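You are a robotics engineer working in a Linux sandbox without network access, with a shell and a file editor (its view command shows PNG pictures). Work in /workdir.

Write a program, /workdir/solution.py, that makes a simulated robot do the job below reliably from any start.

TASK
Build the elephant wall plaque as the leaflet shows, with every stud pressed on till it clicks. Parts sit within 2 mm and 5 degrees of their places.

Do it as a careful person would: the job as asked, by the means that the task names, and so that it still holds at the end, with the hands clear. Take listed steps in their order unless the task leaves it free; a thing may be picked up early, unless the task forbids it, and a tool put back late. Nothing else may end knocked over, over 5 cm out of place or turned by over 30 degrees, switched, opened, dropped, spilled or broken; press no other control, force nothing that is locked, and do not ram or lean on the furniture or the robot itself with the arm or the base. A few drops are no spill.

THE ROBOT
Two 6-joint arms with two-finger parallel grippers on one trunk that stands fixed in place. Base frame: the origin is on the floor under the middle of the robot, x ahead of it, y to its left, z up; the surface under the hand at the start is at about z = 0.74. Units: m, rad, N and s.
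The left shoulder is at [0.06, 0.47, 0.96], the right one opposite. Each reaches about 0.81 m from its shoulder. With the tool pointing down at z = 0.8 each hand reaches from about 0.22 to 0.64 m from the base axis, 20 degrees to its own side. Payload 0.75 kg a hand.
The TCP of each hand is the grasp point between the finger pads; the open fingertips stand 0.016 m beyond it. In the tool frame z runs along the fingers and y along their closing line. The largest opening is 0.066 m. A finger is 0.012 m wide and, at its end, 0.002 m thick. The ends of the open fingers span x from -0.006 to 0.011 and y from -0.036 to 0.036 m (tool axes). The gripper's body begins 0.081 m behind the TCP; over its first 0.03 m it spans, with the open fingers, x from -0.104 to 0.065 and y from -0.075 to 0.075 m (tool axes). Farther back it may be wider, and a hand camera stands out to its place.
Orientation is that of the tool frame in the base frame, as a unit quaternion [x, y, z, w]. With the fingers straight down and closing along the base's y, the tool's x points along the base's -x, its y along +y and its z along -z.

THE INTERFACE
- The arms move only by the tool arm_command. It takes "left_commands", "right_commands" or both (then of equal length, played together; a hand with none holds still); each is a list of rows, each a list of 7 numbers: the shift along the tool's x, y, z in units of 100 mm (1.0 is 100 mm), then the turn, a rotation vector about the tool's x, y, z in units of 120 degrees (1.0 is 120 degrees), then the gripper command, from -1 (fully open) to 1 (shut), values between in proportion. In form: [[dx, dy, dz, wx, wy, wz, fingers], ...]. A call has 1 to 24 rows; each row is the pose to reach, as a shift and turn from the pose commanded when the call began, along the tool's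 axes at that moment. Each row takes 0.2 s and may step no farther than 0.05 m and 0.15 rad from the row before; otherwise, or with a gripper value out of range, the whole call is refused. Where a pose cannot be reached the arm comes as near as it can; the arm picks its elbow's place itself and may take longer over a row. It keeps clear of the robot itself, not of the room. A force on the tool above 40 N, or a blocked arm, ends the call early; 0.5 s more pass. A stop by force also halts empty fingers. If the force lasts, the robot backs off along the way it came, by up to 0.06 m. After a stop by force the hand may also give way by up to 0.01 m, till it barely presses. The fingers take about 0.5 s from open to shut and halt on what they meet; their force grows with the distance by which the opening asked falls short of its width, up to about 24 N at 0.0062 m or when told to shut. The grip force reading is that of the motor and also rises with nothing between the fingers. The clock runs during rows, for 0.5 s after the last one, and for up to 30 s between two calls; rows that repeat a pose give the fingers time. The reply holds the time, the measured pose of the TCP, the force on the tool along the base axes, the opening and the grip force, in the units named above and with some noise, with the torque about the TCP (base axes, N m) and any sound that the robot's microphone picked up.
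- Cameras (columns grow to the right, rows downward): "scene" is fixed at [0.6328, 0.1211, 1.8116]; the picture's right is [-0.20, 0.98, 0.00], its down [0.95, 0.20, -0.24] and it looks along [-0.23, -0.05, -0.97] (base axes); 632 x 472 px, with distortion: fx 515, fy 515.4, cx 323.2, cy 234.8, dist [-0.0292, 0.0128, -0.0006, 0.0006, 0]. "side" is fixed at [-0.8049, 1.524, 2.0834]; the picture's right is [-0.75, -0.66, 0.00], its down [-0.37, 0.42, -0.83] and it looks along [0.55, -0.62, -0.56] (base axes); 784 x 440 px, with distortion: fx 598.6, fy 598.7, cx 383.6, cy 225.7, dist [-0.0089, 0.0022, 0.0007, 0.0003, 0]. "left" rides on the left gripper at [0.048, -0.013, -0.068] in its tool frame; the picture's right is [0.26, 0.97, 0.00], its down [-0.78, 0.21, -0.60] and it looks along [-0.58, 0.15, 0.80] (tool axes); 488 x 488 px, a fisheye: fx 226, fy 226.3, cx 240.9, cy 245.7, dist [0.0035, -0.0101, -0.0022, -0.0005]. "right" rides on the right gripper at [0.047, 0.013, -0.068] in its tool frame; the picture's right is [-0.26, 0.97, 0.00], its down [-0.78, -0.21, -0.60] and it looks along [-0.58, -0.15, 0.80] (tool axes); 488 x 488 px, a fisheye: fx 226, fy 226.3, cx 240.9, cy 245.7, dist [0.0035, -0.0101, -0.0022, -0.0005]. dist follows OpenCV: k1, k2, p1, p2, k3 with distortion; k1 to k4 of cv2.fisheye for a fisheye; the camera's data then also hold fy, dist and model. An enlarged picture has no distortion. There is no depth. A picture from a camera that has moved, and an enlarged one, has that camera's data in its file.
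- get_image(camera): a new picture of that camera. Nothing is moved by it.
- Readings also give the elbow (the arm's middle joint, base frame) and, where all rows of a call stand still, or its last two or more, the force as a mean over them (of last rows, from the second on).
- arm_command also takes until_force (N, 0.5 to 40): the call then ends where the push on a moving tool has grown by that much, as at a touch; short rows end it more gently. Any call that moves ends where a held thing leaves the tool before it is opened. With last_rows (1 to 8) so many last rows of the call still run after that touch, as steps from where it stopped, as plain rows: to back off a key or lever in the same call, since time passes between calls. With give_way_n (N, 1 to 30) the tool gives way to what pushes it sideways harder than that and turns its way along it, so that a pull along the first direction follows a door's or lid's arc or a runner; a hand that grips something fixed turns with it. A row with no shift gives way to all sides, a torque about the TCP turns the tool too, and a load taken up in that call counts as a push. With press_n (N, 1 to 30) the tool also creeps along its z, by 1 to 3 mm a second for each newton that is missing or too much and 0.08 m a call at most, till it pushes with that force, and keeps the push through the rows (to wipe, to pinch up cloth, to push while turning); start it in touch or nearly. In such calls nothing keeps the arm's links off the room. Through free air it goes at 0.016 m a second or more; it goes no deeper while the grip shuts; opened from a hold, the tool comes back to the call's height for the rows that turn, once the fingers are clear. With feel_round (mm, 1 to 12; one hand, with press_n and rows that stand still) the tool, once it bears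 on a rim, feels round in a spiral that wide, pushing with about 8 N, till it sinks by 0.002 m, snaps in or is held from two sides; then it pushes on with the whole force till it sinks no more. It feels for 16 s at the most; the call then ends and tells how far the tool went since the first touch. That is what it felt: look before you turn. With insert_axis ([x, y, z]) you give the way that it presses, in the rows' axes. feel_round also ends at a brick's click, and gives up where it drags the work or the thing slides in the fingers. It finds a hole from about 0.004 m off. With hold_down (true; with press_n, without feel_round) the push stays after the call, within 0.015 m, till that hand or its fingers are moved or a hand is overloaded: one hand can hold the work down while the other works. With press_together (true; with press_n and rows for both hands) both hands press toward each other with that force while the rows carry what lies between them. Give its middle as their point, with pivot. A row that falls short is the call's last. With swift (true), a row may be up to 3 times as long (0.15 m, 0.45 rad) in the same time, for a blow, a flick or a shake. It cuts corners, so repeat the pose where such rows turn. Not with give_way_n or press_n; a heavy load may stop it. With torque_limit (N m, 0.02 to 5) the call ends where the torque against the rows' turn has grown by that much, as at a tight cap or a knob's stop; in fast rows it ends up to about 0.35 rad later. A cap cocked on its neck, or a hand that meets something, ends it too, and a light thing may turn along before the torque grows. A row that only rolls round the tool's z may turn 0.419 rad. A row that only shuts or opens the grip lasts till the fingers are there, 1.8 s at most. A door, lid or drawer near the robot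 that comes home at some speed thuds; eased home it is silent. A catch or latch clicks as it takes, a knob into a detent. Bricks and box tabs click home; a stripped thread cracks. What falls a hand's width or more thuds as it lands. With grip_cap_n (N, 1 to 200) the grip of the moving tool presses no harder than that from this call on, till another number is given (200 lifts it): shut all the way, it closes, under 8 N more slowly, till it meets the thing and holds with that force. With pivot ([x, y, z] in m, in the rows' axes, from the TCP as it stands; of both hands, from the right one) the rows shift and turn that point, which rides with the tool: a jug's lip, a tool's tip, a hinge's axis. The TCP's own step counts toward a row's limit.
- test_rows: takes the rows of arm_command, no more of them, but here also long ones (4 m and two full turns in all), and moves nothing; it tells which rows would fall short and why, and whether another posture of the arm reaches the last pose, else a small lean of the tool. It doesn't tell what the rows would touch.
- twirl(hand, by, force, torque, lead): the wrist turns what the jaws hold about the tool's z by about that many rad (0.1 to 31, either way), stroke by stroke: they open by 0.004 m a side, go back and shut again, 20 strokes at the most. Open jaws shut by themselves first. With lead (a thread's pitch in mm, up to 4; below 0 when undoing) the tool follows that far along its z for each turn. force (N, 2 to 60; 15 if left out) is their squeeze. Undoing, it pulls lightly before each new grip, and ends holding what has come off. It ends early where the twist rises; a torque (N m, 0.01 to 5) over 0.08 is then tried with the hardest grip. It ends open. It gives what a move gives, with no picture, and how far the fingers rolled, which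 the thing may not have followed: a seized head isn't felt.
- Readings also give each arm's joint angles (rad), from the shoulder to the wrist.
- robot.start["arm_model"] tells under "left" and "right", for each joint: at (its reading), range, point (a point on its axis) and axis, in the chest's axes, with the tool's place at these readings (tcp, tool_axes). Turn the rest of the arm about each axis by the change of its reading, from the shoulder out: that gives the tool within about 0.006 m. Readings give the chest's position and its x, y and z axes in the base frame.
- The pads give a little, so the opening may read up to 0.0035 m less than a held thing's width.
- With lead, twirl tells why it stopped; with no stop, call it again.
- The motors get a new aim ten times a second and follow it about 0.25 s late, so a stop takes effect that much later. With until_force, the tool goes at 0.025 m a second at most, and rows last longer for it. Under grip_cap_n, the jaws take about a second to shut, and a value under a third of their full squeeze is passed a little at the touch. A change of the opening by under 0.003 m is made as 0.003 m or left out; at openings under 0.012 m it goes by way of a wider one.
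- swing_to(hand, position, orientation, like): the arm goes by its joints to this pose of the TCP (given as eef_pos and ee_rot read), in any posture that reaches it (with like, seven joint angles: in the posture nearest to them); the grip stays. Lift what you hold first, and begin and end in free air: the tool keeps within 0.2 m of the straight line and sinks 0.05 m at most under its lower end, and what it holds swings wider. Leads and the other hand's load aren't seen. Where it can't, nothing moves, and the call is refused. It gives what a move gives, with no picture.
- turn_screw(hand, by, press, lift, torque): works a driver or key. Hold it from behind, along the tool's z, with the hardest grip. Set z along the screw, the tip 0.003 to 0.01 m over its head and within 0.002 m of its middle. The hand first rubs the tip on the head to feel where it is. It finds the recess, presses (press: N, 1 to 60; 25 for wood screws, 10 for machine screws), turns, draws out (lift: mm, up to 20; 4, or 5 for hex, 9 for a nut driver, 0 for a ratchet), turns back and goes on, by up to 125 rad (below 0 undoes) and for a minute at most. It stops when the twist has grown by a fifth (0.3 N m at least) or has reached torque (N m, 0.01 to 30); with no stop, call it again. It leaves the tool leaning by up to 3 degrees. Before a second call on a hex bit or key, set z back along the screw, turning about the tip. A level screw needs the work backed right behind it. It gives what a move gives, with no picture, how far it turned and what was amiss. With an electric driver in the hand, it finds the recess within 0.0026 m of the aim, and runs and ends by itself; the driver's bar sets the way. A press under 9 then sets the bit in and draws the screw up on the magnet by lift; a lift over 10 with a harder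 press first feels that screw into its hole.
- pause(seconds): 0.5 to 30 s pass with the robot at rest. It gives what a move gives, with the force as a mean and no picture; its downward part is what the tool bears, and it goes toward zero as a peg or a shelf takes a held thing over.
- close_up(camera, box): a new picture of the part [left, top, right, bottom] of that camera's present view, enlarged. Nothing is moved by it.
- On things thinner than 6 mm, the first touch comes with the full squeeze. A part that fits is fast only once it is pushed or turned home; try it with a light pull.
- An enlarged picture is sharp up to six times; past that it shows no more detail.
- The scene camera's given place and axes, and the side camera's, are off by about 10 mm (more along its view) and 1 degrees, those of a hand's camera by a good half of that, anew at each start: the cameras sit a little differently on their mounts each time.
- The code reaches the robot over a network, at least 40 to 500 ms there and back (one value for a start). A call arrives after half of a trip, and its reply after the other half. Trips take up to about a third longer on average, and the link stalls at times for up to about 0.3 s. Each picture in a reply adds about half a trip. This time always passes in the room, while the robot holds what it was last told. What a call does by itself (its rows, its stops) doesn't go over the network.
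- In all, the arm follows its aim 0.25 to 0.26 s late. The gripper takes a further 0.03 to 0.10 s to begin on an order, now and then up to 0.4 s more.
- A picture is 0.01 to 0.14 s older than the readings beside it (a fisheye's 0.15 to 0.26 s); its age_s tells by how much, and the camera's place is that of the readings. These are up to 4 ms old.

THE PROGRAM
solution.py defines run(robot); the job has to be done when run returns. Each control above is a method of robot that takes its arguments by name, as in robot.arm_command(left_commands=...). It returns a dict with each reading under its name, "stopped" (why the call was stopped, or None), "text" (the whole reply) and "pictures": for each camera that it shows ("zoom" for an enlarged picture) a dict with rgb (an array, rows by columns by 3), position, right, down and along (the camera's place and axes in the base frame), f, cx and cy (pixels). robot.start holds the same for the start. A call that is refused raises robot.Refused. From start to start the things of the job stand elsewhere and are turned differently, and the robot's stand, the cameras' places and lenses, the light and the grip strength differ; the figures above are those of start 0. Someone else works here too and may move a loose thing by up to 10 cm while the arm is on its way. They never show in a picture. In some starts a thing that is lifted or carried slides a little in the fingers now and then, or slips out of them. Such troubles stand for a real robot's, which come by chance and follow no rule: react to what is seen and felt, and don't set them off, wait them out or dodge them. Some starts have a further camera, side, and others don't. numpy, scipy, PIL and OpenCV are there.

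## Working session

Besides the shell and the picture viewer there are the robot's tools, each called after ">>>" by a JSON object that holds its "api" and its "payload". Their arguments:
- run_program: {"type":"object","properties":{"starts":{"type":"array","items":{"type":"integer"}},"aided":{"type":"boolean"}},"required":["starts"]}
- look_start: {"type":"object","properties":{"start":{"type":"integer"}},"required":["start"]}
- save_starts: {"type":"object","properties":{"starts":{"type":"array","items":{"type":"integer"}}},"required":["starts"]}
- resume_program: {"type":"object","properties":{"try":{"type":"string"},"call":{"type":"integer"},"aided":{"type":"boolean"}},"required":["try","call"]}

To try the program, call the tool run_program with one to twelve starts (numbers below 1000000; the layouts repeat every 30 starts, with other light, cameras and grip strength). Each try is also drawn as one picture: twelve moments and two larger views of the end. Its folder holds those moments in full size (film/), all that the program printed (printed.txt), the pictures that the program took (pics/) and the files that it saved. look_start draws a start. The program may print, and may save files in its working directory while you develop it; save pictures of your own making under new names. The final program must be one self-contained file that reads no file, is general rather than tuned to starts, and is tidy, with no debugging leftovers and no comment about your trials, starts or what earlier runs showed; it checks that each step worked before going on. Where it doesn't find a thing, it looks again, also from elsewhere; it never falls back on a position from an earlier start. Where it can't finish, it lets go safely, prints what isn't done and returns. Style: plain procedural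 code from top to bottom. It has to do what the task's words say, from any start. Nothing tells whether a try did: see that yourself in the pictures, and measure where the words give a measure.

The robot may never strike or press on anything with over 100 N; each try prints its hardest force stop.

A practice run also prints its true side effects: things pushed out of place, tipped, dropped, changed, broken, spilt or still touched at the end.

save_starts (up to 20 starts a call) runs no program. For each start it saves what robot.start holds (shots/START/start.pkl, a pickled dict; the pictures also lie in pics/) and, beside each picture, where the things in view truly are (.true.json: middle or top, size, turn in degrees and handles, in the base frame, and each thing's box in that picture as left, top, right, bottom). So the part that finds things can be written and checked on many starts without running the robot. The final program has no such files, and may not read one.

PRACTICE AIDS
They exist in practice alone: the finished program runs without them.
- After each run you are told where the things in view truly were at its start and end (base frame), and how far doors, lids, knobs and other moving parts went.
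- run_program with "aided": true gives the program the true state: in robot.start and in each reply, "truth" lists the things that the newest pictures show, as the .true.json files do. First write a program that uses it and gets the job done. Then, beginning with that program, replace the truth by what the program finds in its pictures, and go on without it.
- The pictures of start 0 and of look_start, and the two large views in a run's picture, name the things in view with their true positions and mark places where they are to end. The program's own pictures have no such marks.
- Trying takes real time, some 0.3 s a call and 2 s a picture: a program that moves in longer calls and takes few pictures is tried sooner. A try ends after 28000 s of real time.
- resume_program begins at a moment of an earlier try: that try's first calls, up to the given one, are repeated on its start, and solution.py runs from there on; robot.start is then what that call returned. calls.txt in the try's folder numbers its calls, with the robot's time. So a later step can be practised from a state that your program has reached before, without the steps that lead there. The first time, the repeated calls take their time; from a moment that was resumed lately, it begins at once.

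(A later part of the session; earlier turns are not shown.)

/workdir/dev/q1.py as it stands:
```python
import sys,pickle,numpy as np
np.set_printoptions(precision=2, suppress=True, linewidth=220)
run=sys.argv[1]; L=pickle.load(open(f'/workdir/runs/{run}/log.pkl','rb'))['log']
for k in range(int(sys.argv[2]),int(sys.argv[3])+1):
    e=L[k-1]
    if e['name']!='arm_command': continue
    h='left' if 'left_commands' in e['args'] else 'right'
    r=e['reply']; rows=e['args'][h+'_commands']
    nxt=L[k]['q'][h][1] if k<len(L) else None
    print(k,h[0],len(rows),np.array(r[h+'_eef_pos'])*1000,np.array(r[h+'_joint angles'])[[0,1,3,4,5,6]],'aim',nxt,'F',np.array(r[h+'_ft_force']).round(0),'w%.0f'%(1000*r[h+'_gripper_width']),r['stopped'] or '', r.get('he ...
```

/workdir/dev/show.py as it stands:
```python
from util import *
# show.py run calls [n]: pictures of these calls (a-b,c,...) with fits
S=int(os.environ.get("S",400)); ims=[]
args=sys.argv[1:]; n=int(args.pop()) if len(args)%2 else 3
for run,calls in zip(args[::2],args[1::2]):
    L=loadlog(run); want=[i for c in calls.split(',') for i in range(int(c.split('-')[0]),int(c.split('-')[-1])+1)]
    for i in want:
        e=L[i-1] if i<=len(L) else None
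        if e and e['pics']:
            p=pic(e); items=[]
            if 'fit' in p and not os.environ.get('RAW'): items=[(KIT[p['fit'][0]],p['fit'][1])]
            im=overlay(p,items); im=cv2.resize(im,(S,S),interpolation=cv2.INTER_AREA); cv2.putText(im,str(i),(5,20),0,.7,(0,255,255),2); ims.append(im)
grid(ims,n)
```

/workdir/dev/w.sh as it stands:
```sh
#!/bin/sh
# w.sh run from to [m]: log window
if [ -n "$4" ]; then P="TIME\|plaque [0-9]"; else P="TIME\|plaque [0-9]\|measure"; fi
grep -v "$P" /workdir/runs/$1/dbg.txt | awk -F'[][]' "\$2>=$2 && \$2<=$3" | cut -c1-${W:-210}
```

```bash
cd /workdir; dev/w.sh 024_start16 1120 1175 m | tail -22; echo; dev/w.sh 024_start8 1228 1245; python dev/q1.py 024_start8 1232 1240 | cut -c1-190; echo; dev/w.sh 024_start8 290 480 | grep "PLAN\|sink" | cut -c1-130 | head -24
```

```text
[1120] measure mirror stud outline 96 1.00 [-0.3 -0.1 -0.3  0.  -0.   0. ] lines 144 1.00 [-0.3 -0.2 -0.1 -0.  -0.   0. ]
[1125] sink s498 15.8/1.0/3 11.3/1.5/3 10.2/1.6/3 10.2/1.0/2 6.1/1.8/2 -0.0/0.7/4
[1126] picked mirror stud left -0.0 width 15.1/16.1
[1129] measure mirror stud outline 84 0.88 [ 0.3 -0.1  1.   1.9  0.3  0. ] lines 142 0.99 [ 0.3 -0.1  1.  -0.   0.7  0. ]
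[1134] measure mirror stud outline 59 0.61 [ 0.1 -0.2  0.5 -0.3  1.6  0. ] lines 139 0.97 [ 0.1 -0.2 -0.2  0.4 -0.4  0. ]
[1137] measure mirror stud outline 59 0.61 [-0.1  0.   0.6  1.2 -0.2 -0. ] lines 138 0.96 [-0.1  0.1 -0.1 -0.2  0.2 -0. ]
[1137] lined up [ 2.   0.7 11.6  0.3 -0.4  0.1]
[1150] sink s559 10.4/2.2/3 8.2/1.2/1 8.0/1.7/3 8.5/1.9/3 8.2/1.5/2 8.3/2.0/2 5.1/0.8/1 4.9/0.5/0 3.6/0.1/3 3.3/0.4/6 3.2/0.7/6 2.6/1.5/8 1.8/2.3/7 0.6/3.0/9
[1155] measure mirror stud outline 30 0.31 [-3.8 -0.8 -4.3  0.2  0.3  0. ] lines 76 0.53 [-3.6 -0.9 -0.2 -0.2  1.1  0. ]
[1156] measure mirror stud outline 37 0.39 [ 0.1 -0.3 -6.2  1.3 -0.4 -0. ] lines 77 0.53 [-0.6 -0.6 -0.8  0.7  0.3  0. ]
[1156] TROUBLE the mirror stud doesn't sit at its place
[1167] look round [508.85  34.08 750.4 ] bla0.91
[1173] survey left 200 bla0.91

[1234] sink s472 14.4/1.0/3 4.8/1.4/2 4.7/1.5/2 4.1/1.8/2 1.7/2.5/2 1.6/1.9/1 2.0/1.5/2 1.8/0.8/1 1.3/0.3/3 1.1/0.7/6
[1238] HEARD snap
[1238] press 0.4(-0.1,0.1)11N 0.9(0.2,-0.4)14N 1.2(0.4,-0.6)20N 1.0(1.0,-0.6)2N
[1241] PLAN mirror stud right 3.7 -9.0 [132.  -88.   10.7   0.    0.    0. ] at [ 0. -4.] 90
1232 l 2 [431.  216.8 791.3] [ 0.65  0.64  1.56 -0.13  1.05 -0.67] aim [ 0.66  0.63  1.54 -0.13  1.05 -0.67] F [-8.  7.  1.] w0  
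1233 l 2 [431.4 216.2 790.8] [ 0.65  0.64  1.56 -0.13  1.05 -0.67] aim [ 0.66  0.64  1.54 -0.13  1.05 -0.66] F [-8.  7.  3.] w0  
1234 l 2 [431.9 215.8 790.6] [ 0.65  0.64  1.55 -0.13  1.05 -0.67] aim [ 0.66  0.64  1.54 -0.13  1.04 -0.66] F [-8.  7.  6.] w0  
1235 l 2 [431.9 215.8 790.2] [ 0.65  0.65  1.55 -0.13  1.06 -0.66] aim [ 0.66  0.65  1.54 -0.13  1.04 -0.66] F [-8.  7. 11.] w0  
1236 l 2 [432.1 215.4 789.7] [ 0.65  0.65  1.55 -0.13  1.05 -0.66] aim [ 0.66  0.66  1.55 -0.12  1.04 -0.66] F [-6.  5. 14.] w0  
1237 l 2 [432.3 215.3 789.4] [ 0.65  0.65  1.55 -0.13  1.05 -0.66] aim [ 0.66  0.66  1.55 -0.11  1.03 -0.66] F [-6.  6. 20.] w0  
1238 l 2 [433.  215.3 789.6] [ 0.65  0.65  1.55 -0.13  1.05 -0.66] aim [ 0.65  0.65  1.55 -0.13  1.05 -0.66] F [ 1. -0.  2.] w0 stopped in row 1 (left hand): the force on the tool passed its
1239 l 2 [433.3 215.7 790.3] [ 0.65  0.65  1.55 -0.13  1.06 -0.66] aim [ 0.65  0.63  1.54 -0.13  1.05 -0.66] F [-2.  2. -4.] w0  
1240 l 2 [434.8 213.2 831.3] [ 0.65  0.57  1.52 -0.13  1.14 -0.67] aim [ 0.65  0.56  1.51 -0.12  1.14 -0.68] F [-2.  2. -5.] w0  

[292] PLAN leg right 3.2 -17.0 final at [ 1. -2.] 91
[306] sink s354 17.0/1.2/3 12.6/2.0/4 12.0/1.7/3 11.6/1.3/3 8.4/1.6/6 8.2/1.5/7 8.0/1.4/7
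[312] PLAN leg right 4.1 -9.0 [117.3 -88.   10.   -0.   -0.  -90. ] at [0. 7.] -89
[322] sink s349 15.6/0.4/3 12.3/0.8/3 5.3/0.1/2 -0.1/0.4/3
[335] sink s496 15.0/2.0/3 9.6/3.1/3 7.3/5.2/4 5.3/4.3/4 1.9/1.3/2 0.5/0.6/4
[338] PLAN leg left 0.9 -17.0 final at [ 1. -2.] 91
[348] sink s515 16.0/1.6/4 12.3/1.3/2 5.7/0.3/2 -0.4/0.6/3
[373] sink s509 27.6/2.3/3 19.3/1.3/4 18.5/0.9/3 17.0/1.0/2 16.8/1.0/3 16.6/1.0/2 16.5/0.8/2 16.3/0.8/2 16.2/0.8/3 15.6/1.4/1 15.6
[382] sink s528 13.2/1.9/3 6.5/1.2/3 5.5/0.7/4 -0.5/0.5/3
[390] PLAN leg right 1.1 -17.0 final at [ 1. -2.] 91
[401] sink s356 14.7/1.2/2 12.0/0.5/4 7.1/1.6/8
[407] PLAN leg right 1.6 -17.0 final at [0. 6.] 91
[418] sink s359 16.6/1.0/4 13.4/2.1/3 12.7/1.4/4 7.3/1.1/6 7.2/1.0/6 7.1/0.9/8
[424] PLAN leg right 1.7 -17.0 final at [  0. -14.] 89
[432] sink s351 17.4/0.9/4 11.8/0.9/4 7.5/1.2/8
[438] PLAN leg right 2.8 -17.0 final at [ 0. 14.] 91
[448] sink s365 15.8/0.9/4 11.3/1.3/2 7.2/1.7/4 7.2/1.7/6 6.8/1.8/7
[454] PLAN leg right 3.1 -17.0 final at [ 1. -2.] 91
[468] sink s356 18.6/0.6/3 13.1/1.8/4 12.9/1.5/4 11.9/1.3/3 8.0/1.9/6 7.8/1.9/6 7.8/1.8/6 7.7/1.7/7 7.6/1.7/7
[474] PLAN leg right 3.6 -17.0 final at [0. 6.] 91
```

```bash
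cd /workdir/dev; S=300 python show.py 024_start5 242,300 024_start16 1154,1155,1156 024_start8 398,399 024_start6 1420 4; python q1.py 024_start8 396 401 | cut -c1-170; python q1.py 024_start8 414 418 | cut -c1-170;  ./w.sh 024_start6 395 412; ./w.sh 024_start6 725 830 | grep "PLAN\|TROUBLE\|look" | cut -c1-150;  ./w.sh 024_start6 1370 1440 | cut -c1-150 | head -20; W=140 ./w.sh 024_start7 570 600 m; W=140 ./w.sh 024_start8 740 765 m
```

```text
397 r 4 [ 275.3 -145.   779.6] [ 1.09  0.41  2.09 -0.44  0.51 -1.71] aim [ 1.09  0.4   2.09 -0.44  0.51 -1.71] F [-1. -1.  2.] w40  
400 r 2 [ 276.4 -146.5  776.8] [ 1.09  0.41  2.09 -0.44  0.51 -1.71] aim [ 1.08  0.41  2.09 -0.44  0.51 -1.71] F [-2. -1.  4.] w40  
401 r 2 [ 276.  -147.6  772. ] [ 1.09  0.43  2.09 -0.45  0.5  -1.7 ] aim [ 1.09  0.43  2.08 -0.46  0.5  -1.68] F [-1. -6.  8.] w40  
414 r 2 [ 284.4 -142.6  778.5] [ 1.07  0.42  2.07 -0.42  0.51 -1.76] aim [ 1.07  0.42  2.07 -0.43  0.5  -1.75] F [1. 2. 3.] w41  
415 r 2 [ 284.  -143.5  777.9] [ 1.07  0.42  2.07 -0.42  0.5  -1.76] aim [ 1.07  0.42  2.07 -0.43  0.5  -1.75] F [-0.  2.  4.] w41  
416 r 2 [ 284.1 -143.9  772.5] [ 1.07  0.43  2.08 -0.44  0.48 -1.74] aim [ 1.07  0.44  2.07 -0.44  0.48 -1.73] F [0. 2. 6.] w41  
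417 r 2 [ 284.2 -144.   772.4] [ 1.07  0.43  2.08 -0.44  0.48 -1.74] aim [ 1.07  0.44  2.08 -0.45  0.47 -1.72] F [0. 2. 6.] w41  
418 r 2 [ 284.2 -144.1  772.3] [ 1.07  0.43  2.08 -0.44  0.48 -1.74] aim [ 1.06  0.45  2.08 -0.46  0.47 -1.72] F [-1.  2.  8.] w41  
[397] sink s499 17.2/0.3/2 13.3/1.6/4 12.3/1.0/3 6.9/0.6/3 -0.5/0.9/3
[398] picked howdah left -0.5 width 44.8/45.6
[401] TROUBLE the howdah has slipped
[411] sink s476 14.0/1.0/2 8.0/1.5/2 5.2/2.2/3 1.0/3.6/2 0.1/3.5/3
[802] TROUBLE the right arm didn't get to its goal (it went astray)
[805] PLAN yellow stud left 0.0 0.0 final at [ 0. -2.] 90
[1411] sink s491 14.8/1.5/3 9.7/3.4/3 7.5/5.1/3 4.9/4.3/3 3.8/3.8/5 3.8/3.8/5 3.9/3.7/4 3.9/3.7/4 3.9/3.7/4 3.9/3.7/5 3.9/3.7/4 3.9/3.7/3 3.9/3.6/3 3.
[1414] TROUBLE the right arm didn't get to its goal (it went astray)
[1416] PLAN black stud left 0.0 0.0 final at [1. 1.] -120
[1420] TROUBLE the black stud isn't where it was
[1426] look round [276.53  75.21 750.53] bla0.71
[1426] PLAN black stud left inf -25.0 final at [ 0. -7.] 90
[1426] TROUBLE no hand can bring the black stud to its place
[1432] look round [269.19  91.61 750.53] bla0.74
[1432] PLAN black stud left inf -25.0 final at [ 0. -7.] 90
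[1432] TROUBLE no hand can bring the black stud to its place
[1438] look round [269.88  91.1  750.53] bla0.70
[1438] PLAN black stud left inf -25.0 final at [ 0. -7.] 90
[1438] TROUBLE no hand can bring the black stud to its place
[572] measure cloth outline 90 0.94 [ 1.9  3.3 -2.6 -0.7  0.2  0.1] lines 546 0.80 [ 0.1  0.6  0.4  0.1  0.1 -0.1]
[576] measure cloth outline 85 0.89 [-3.1  2.5 -3.1 -1.1 -0.4 -0.5] lines 548 0.80 [-0.1 -0.1 -0.2 -0.1 -0.1 -0. ]
[579] measure cloth outline 84 0.88 [ 2.   2.6 -3.2 -0.8  0.5  0.7] lines 556 0.81 [ 0.2 -0.2 -0.1 -0.  -0.   0. ]
[579] lined up [-0.2  1.5 23.7  0.2  0.2 -0.2]
[581] sink s447 23.7/1.6/2 20.1/0.5/2 16.4/0.7/9
[582] wriggle [-0.63  3.75 -5.17] 5.8
[583] sink s448 11.3/3.2/6 11.0/3.2/8
[586] measure cloth outline 36 0.38 [-3.5  2.3 -0.   5.8 -7.1 -4.1] lines 88 0.13 [ 0.4 -2.5  1.5  0.1 -4.2 -6.2]
[586] TROUBLE the cloth has slipped
[591] measure cloth outline 51 0.53 [-3.5  2.4 -0.3  9.1 -6.8 -3.3] lines 78 0.11 [-1.7  1.4  0.3  9.4  0.5  3.4]
[597] sink s491 13.8/2.3/3 10.0/4.4/3 7.2/3.7/2 4.3/2.0/3 3.6/2.1/7 3.2/2.6/8
[744] sink s522 18.3/2.0/2 13.9/2.9/3 14.1/3.7/3 12.0/3.1/1 9.9/1.1/1 9.5/1.8/0 7.1/0.7/-0 2.5/2.0/3 -2.1/3.2/4
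[745] picked cloth left -2.1 width 42.7/43.7
[748] measure cloth outline 65 0.68 [-1.3 -2.3 -5.6  0.4  6.   1.2] lines 253 0.37 [ 0.3  0.1  0.5 -0.2  1.   0.9]
[753] measure cloth outline 59 0.61 [-3.4 -2.4 -5.   1.  -6.9 -0. ] lines 236 0.35 [-0.3  0.  -0.2  0.5 -1.2  0. ]
[753] TROUBLE the cloth has slipped
[758] measure cloth outline 86 0.90 [-0.4  1.8 -0.2 -0.2 -2.1  0.1] lines 557 0.82 [-0.3  1.6 -0.7  0.5 -1.3  0.1]
[762] sink s475 13.9/1.7/3 6.5/1.4/2 4.5/1.3/3 -0.6/1.0/3
```

View /tmp/a.png

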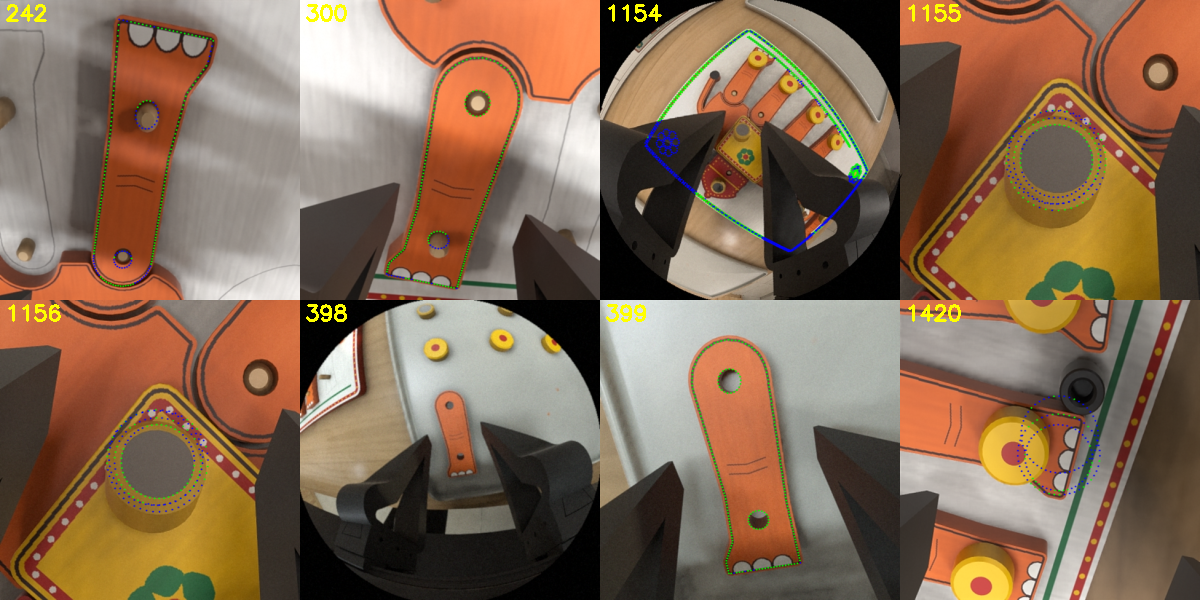

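```bash
cd /workdir && ls && wc -l src/*.py && cat src/s0_head.py src/s1_models.py
```

```text
__pycache__
dev
pics
runs
shots
solution.py
src
start0
   11 src/s0_head.py
  221 src/s1_models.py
  216 src/s2_vision.py
  119 src/s3_kin.py
  208 src/s4_move.py
  302 src/s5_look.py
  147 src/s6_plan.py
  355 src/s7_work.py
   49 src/s9_run.py
 1628 total
"""Builds the elephant wall plaque: ten flat parts go over the pins, then ten studs are pressed on.

Lengths are in mm and poses are 4 x 4 matrices.  Every thing has its own frame on its top face, z up.
The hand cameras measure each thing by its printed marks, and the hand is steered by what they see.
"""
import cv2
import numpy as np
from numpy.linalg import inv, norm
from scipy.optimize import least_squares
from scipy.spatial.transform import Rotation


# ---------------------------------------------------------------- small geometry

def pose(rotation=np.eye(3), place=(0, 0, 0)):
    result = np.eye(4)
    result[:3, :3], result[:3, 3] = rotation, place
    return result


def twist(v):
    """The pose of a shift v[:3] and a rotation vector v[3:]."""
    return pose(Rotation.from_rotvec(v[3:6]).as_matrix(), v[:3])


def untwist(T):
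    return np.r_[T[:3, 3], Rotation.from_matrix(T[:3, :3]).as_rotvec()]


def flat(x=0, y=0, z=0, yaw=0):
    return twist(np.array([x, y, z, 0, 0, yaw], float))


def yaw_of(T):
    return np.arctan2(T[1, 0], T[0, 0])


def tilt_of(T):
    return np.arccos(np.clip(T[2, 2], -1, 1))


def carry(T, points):
    return np.asarray(points, float) @ T[:3, :3].T + T[:3, 3]


def raised(T, height):
    return flat(z=height) @ T


def lifted(points, z=0.0):
    points = np.asarray(points, float)
    return np.concatenate([points, np.full(points.shape[:-1] + (1,), z)], -1)


def polygon(text):
    return np.array(text.replace(",", " ").split(), float).reshape(-1, 2)


def circle(centre, radius, count=32):
    angles = np.arange(count) * 2 * np.pi / count
    return np.add(centre, radius * np.c_[np.cos(angles), np.sin(angles)])


def box(x0, y0, x1, y1):
    return np.array([[x0, y0], [x1, y0], [x1, y1], [x0, y1]], float)


def walk(shape, step, first=0.5):
    """Points evenly spread round a closed polygon, with the normals there."""
    edges = np.roll(shape, -1, 0) - shape
    lengths = norm(edges, axis=1)
    ends = np.cumsum(lengths)
    count = max(4, round(ends[-1] / step))
    at = (np.arange(count) + first) * ends[-1] / count
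    k = np.searchsorted(ends, at)
    along = edges[k] / lengths[k, None]
    return shape[k] + along * (at - ends[k] + lengths[k])[:, None], along[:, ::-1] * [1, -1]


# ---------------------------------------------------------------- the kit

# The dark line that is printed just inside the edge of each part, and the other marks on the top faces.
BODY = polygon("""
    -86.9,17.4 -85.9,19.9 -84.3,21.7 -83,22.4 -79.7,23.6 -74.7,24.2 -64.8,24.4 -58.3,25 -34.5,28.2 -21,29.6
    -18.7,28.7 25.2,28.6 27.5,30 34.5,29.2 41.3,27.8 46.6,26.2 53.1,23.5 59.5,19.4 68.6,14.5 73.4,11.3 76,8.8
    78.2,5.6 80.8,-0.6 87.3,-22.7 87,-28 83.2,-24.3 77.8,-6.5 74.9,2.1 72,6.5 68.9,8.8 67.5,8.2 68.2,4.3
    68.9,-1.5 69,-6.3 67.6,-18.3 64.3,-15.7 61.3,-14 58,-12.9 53.5,-12.8 49,-14.3 45.5,-16.8 43,-20 41.3,-24.6
    33.3,-24.6 31.3,-20.6 28.6,-17.7 25,-15.7 20.1,-14.6 16.4,-15 11.5,-17.1 8.1,-20.3 5.6,-24.9 -8.3,-25.1
    -10.8,-20.4 -13.9,-17.2 -19,-14.9 -23.4,-14.6 -27.3,-15.5 -30.9,-17.4 -33.9,-20.4 -36.4,-25.6 -46,-25.6
    -48.6,-20.5 -52.4,-16.9 -58.5,-14.5 -62.6,-14.7 -65.6,-15.5 -69,-17.5 -72.2,-20.6 -77.6,-17.4 -81.3,-14.3
    -83.7,-10.6 -85.3,-6.9 -86.6,-0.7 -87.4,13.8""")
LEG = polygon("""
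    -10.8,27.7 -9.7,31.1 -7.8,33.6 -5.1,35.7 -1.7,36.8 1.6,36.8 5.1,35.7 7.8,33.6 9.6,31.3 10.8,27.9 10.9,24.3
    9.9,-13 10.9,-36 -13.9,-36 -13.9,-31.2 -10,-24.2 -8.9,-8.3 -10.9,25.7""")
TRUNK = polygon("""
    -40.5,27 -36.5,34.4 -32.6,38.4 -29.5,39.8 -25.2,39.4 -21,37.2 -18.1,34.6 -15.4,31.2 -13.4,27.7 -12.2,23.7
    -11.2,9.6 -9.7,-4.9 -8.8,-8.9 -6.1,-13.5 -3.3,-16.6 0.4,-19 6.2,-14.6 13.5,-7 20.4,3.7 23.4,6.7 27.4,8.3
    30.5,8.5 34.4,7.5 37.4,5.1 39.3,2.6 40.4,-1.7 39.7,-6.5 33.9,-18 30.4,-24 25.8,-29.8 20.7,-33.7 14.7,-36.9
    9.4,-38.9 3.3,-39.9 -3.4,-39.2 -9.5,-36.2 -14.4,-32.2 -18.3,-27.6 -20.9,-23.7 -23.4,-18.5 -25,-12.7
    -25.6,-6.6 -25.8,12.1 -25.2,21.8 -25.8,24.8 -28.5,28.7 -33.3,23.9 -35.4,22.7 -37.6,22.7 -39.8,24.3""")
HOWDAH = polygon("""
    -21.9,-25.4 -21.9,-3.1 -24.4,-1.1 -23.7,2 -21.3,5.6 -18.6,8.6 -15.2,11.8 -9.4,16.2 -3.1,19.2 -3.4,22.5
    -2.4,24.1 0,25.1 2.4,24.1 3.4,22.5 3.1,19.2 9.4,16.2 15.2,11.8 18.6,8.6 21.3,5.6 23.7,2 24.4,-1.1 21.9,-3.1
    21.9,-25.4""")
HOWDAH_DOTS = polygon("""
    -19.2,-3.5 -19.2,-12.3 -19.2,-16.8 -19.2,-21.3 -16.1,-22.6 -11.6,-22.6 -7.2,-22.6 -2.8,-22.6 1.7,-22.6
    6.1,-22.6 10.6,-22.6 15,-22.6 19.3,-22.4 19.3,-18 19.2,-13.5 19.2,-4.6 20.6,-0.6 19.9,2.8 17,6.3 13.8,9.3
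    10.4,12.2 6.7,14.5 2.6,16.4 -1.6,17 -5.6,15.1 -9.4,12.8 -12.9,10.1 -16.2,7.1 -19.2,3.8 -21.5,0.1""")
HEAD = polygon("""
    -28.4,6.6 -27.4,12.3 -26.5,16 -24.6,20.1 -22.8,22.3 -20.9,24 -17.4,26.2 -13.5,27.6 -8.9,28.8 -1.4,29.2
    7,28.1 12.1,26.2 16,24.1 18.9,21.4 22.1,17.2 24.1,13.7 25.8,9.7 27.4,4.7 28.1,0.8 28.5,-4.4 28.2,-9.8
    27.1,-14.7 25.5,-18.3 22.8,-21.1 18.9,-23.5 14.6,-25.3 10.1,-26.7 2.3,-28.6 -3.4,-29.1 -9.3,-28.9
    -13.1,-27.7 -16,-25.9 -18.9,-23.2 -22.4,-18.3 -25.6,-12 -27.4,-5.9 -28.5,1.4""")
TUSK = polygon("""
    -23.6,-15.1 -22.6,-14.6 -11.6,-18.8 -2.4,-19.4 -1,-20.5 -1,-22.5 -2.1,-24.7 -4,-25.9 -7.5,-25.9 -12.2,-24.8
    -14.9,-23.5 -19.6,-19.7""")
CAP = polygon("""
    -23.6,20.8 -15.6,24.8 -5.9,28.1 1.8,28.5 4.6,27.9 6.4,26.4 5.9,25 3,22.8 -0.3,21 -4.9,19.3 -12.3,18.6
    -21.7,19.2""")
CLOTH = polygon("""
    -29.7,-17.3 -27.2,18.7 -26.3,20.1 -24.6,20.9 24.6,20.9 26.3,20.1 27.2,18.7 29.7,-17.3 29.4,-19.2 28.1,-20.6
    26.2,-21 -26.2,-21 -28.1,-20.6 -29.4,-19.2""")
CLOTH_BAND = polygon("-27.4,-18.7 -24.9,18.6 24.9,18.6 27.4,-18.7")
CLOTH_FLOWER = polygon("""
    0,16 -1.9,15.4 -3.8,13.5 -6.2,13 -7.6,11.9 -8.3,10 -7.7,6.9 -8.3,4.4 -7.9,2.6 -6.9,1.3 -3.7,0.3 -2.3,-1.2
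    0,-2.2 2.3,-1.2 3.7,0.3 6.9,1.3 7.9,2.6 8.3,4.4 7.7,6.9 8.3,10 7.6,11.9 6.2,13 3.8,13.5 1.9,15.4""")
EAR = polygon("""
    -18.8,6.3 -18.5,10.6 -18,13.6 -16.6,17.1 -15,19.9 -12.2,23.1 -9.5,25.2 -6.1,26.4 -3.5,26.5 -0.4,26.3
    4.4,25.2 7.3,24.1 9.8,22.7 12.5,20.1 15,16.8 17,12.5 18.4,7.5 18.8,2.6 18.2,-2.6 16.1,-10.3 14.1,-14.8
    11.6,-18.1 8.1,-21.9 3.2,-25.5 0.1,-26.5 -2.6,-26.2 -5.4,-24.5 -8.5,-21.7 -11.9,-17.7 -14,-14.2 -15.5,-11.3
    -16.8,-7.6 -18.3,-1.3""")
EAR_LINE = polygon("""
    -16,6.2 -15.7,10 -15.2,13.1 -13.6,16.8 -12.1,19 -10.1,21.2 -7,23.2 -5.3,23.5 0,23.3 5,21.9 8.3,20.1
    10.6,17.8 12.5,15.4 15.1,9.5 15.7,6.4 16,2.5 15.2,-2.5 14.1,-7.1 11.5,-13.4 9.5,-16.4 6.7,-19.1 3.3,-21.9
    1.4,-23 0,-23.5 -1.8,-23.3 -3.8,-22 -6.3,-19.8 -10.2,-15.4 -13.1,-9.5 -14.3,-6.1 -15.4,-1.3""")
PETAL = polygon("0,6 1.4,6.7 3.6,8.7 5.1,12.7 4.4,14 2.7,15.7 0,17 -2.7,15.7 -4.4,14 -5.1,12.7 -3.6,8.7 -1.4,6.7")

ORANGE, RED, YELLOW, PINK = (175, 87, 45), (145, 50, 43), (185, 147, 30), (165, 69, 93)
WHITE, INK, TEAL, GREEN, WOOD = (195, 195, 195), (45, 28, 22), (45, 110, 105), (42, 97, 58), (135, 110, 78)
BRASS, BLACK = (150, 112, 42), (30, 30, 30)
THICK = 10.0        # of every flat part
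RIM = 0.9           # from the dark line to the edge


def part(colour, line, holes, bore, marks=()):
    """A mark is (colour, polygon, width of its stroke or 0 if it is filled)."""
    marks = list(marks) + [(INK, line, 0.55)] + [(INK, circle(hole, bore), 0) for hole in holes]
    points, outward = walk(line if cv2.contourArea(line.astype(np.float32), True) > 0 else line[::-1], 2.0)
    edge = points + RIM * outward
    return {"colour": colour, "line": line, "holes": np.array(holes), "marks": marks, "step": 1.0, "grain": 0.05,
            "edge": edge, "thick": THICK, "rims": np.array([lifted(edge), lifted(edge, -THICK)]),
            "outward": lifted(outward)}


def stud(colour, radius, thick, bevel, inlay=0):
    """A round stud with a bevelled top, which may bear a disc of another colour."""
    round_ = circle((0, 0), 1, 48)
    rims = np.array([lifted(round_ * (radius - bevel)), lifted(round_ * radius, -bevel), lifted(round_ * radius, -thick)])
    outward, rings = lifted(round_), list(rims)
    if inlay:
        rings.append(lifted(round_ * inlay))
        rims = np.concatenate([rims, np.tile(rings[-1], (3, 1, 1))], 1)
        outward = np.vstack([outward, -outward])
    return {"colour": colour, "edge": round_ * radius, "thick": thick, "rims": rims, "outward": outward,
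            "sites": np.vstack(rings), "normals": np.tile(lifted(round_), (len(rings), 1)),
            "holes": np.zeros((1, 2)), "radius": radius, "inlay": inlay}


def plaque():
    corners = ((140, 96), (-140, 96), (-140, -96), (140, -96))
    band = np.vstack([circle(corner, 4)[np.arange(8 * k, 8 * k + 9) % 32] for k, corner in enumerate(corners)])
    dots, across = walk(np.roll(band, -9, 0), 7.0227, first=0.931)
    marks = [(RED, band, 3.3), (GREEN, box(-70.2, -91.3, 136, -89.1), 0)]
    for centre in ((118, 74), (-118, -74)):
        shapes = [(TEAL, carry(flat(*centre, 0, k * np.pi / 4), lifted(PETAL))[:, :2]) for k in range(8)]
        for colour, shape in shapes + [(YELLOW, circle(centre, 5))]:
            marks += [(colour, shape, 0), (INK, shape, 0.45)]
    return {"colour": WHITE, "around": WOOD, "line": box(-148, -104, 148, 104), "marks": marks, "step": 3.0,
            "grain": 0.1, "dots": (dots, across[:, ::-1] * [1, -1])}


KIT = {
    "plaque": plaque(),
    "body": part(ORANGE, BODY, [(-74.23, 17.13), (-73.24, -2.83), (-16.32, -0.94), (21.64, -1.01)], 3.3,
                 [(INK, circle((86.4, -28.6), 5.2), 0)]),
    "leg": part(ORANGE, LEG, [(0, 26), (0, -18)], 3.3),
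    "trunk": part(ORANGE, TRUNK, [(-16.38, -12.28), (29.57, -0.36)], 3.3),
    "howdah": part(RED, HOWDAH, [(0, -0.5), (0, -17.5)], 3.25,
                   [(YELLOW, circle(dot, 0.85), 0) for dot in HOWDAH_DOTS] + [(YELLOW, box(-21.6, -10.2, 21.6, -8.65), 0)]),
    "head": part(ORANGE, HEAD, [(-13.45, 9.22), (16.54, 7.22), (17.56, -12.73)], 3.43,
                 [(RED, CAP, 0), (WHITE, TUSK, 0), (INK, TUSK, 0.5),
                  (WHITE, circle((-13.5, 9.2), 8.5), 0), (INK, circle((-13.5, 9.2), 8.5), 0.5)]),
    "cloth": part(YELLOW, CLOTH, [(-19, -7), (19, -7)], 3.37,
                  [(RED, CLOTH_BAND, 2.0), (GREEN, CLOTH_FLOWER, 0), (YELLOW, circle((0, 6.93), 3.8), 0),
                   (RED, circle((0, 6.93), 2.6), 0)]),
    "ear": part(PINK, EAR, [(-5.08, 10.38), (-4.1, -9.6)], 3.5, [(WHITE, EAR_LINE, 0.5)]),
    "yellow stud": stud(YELLOW, 10.0, 10.7, 1.22, 3.45),
    "mirror stud": stud(BRASS, 8.03, 10.7, 1.22, 5.76),
    "black stud": stud(BLACK, 6.5, 10.7, 1.22),
    "pin": stud(WOOD, 2.95, 17, 1.0),
}


# The plaque's pins: x, y and height.
PINS = {
    "trunk": (-114, 14, 16.6), "eye": (-68, 26, 26.8), "upper neck": (-38, 24, 37), "lower neck": (-37, 4, 29.4),
    "front back": (20, 6, 26.8), "rear back": (58, 6, 26.8), "roof": (39, 64, 16.6), "seat": (39, 47, 9),
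    "hip 1": (-24, -22, 9), "hip 2": (14, -22, 9), "hip 3": (56, -22, 9), "hip 4": (92, -20, 9),
    "foot 1": (-30.88, -65.46, 16.6), "foot 2": (12.46, -65.97, 16.6),
    "foot 3": (57.54, -65.97, 16.6), "foot 4": (99.64, -63.33, 16.6),
}
LAYER = 10.1

# The leaflet's steps in their order: the kind of thing, the layers below it and the pins for its holes.
STEPS = (
    [("body", 0, ["upper neck", "lower neck", "front back", "rear back"])]
    + [("leg", 0, [f"hip {k}", f"foot {k}"]) for k in (1, 2, 3, 4)]
    + [("howdah", 0, ["roof", "seat"]), ("trunk", 0, ["trunk", "eye"])]
    + [("cloth", 1, ["front back", "rear back"]), ("head", 1, ["eye", "upper neck", "lower neck"])]
    + [("ear", 2, ["upper neck", "lower neck"])]
    + [("yellow stud", 1, [f"foot {k}"]) for k in (1, 2, 3, 4)]
    + [("mirror stud", 1, ["trunk"]), ("mirror stud", 3, ["upper neck"]), ("mirror stud", 1, ["roof"])]
    + [("mirror stud", 2, ["front back"]), ("mirror stud", 2, ["rear back"]), ("black stud", 2, ["eye"])]
)


def place_of(kind, layers, pins):
    """The pose on the plaque that puts a thing's holes over these pins."""
    holes, spots = KIT[kind]["holes"] @ [1, 1j], np.array([PINS[pin][:2] for pin in pins]) @ [1, 1j]
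    yaw = np.angle(np.vdot(holes - holes.mean(), spots - spots.mean()))
    middle = spots.mean() - holes.mean() * np.exp(1j * yaw)
    return flat(middle.real, middle.imag, layers * LAYER + KIT[kind]["thick"] + 0.5 * ("radius" in KIT[kind]), yaw)
```

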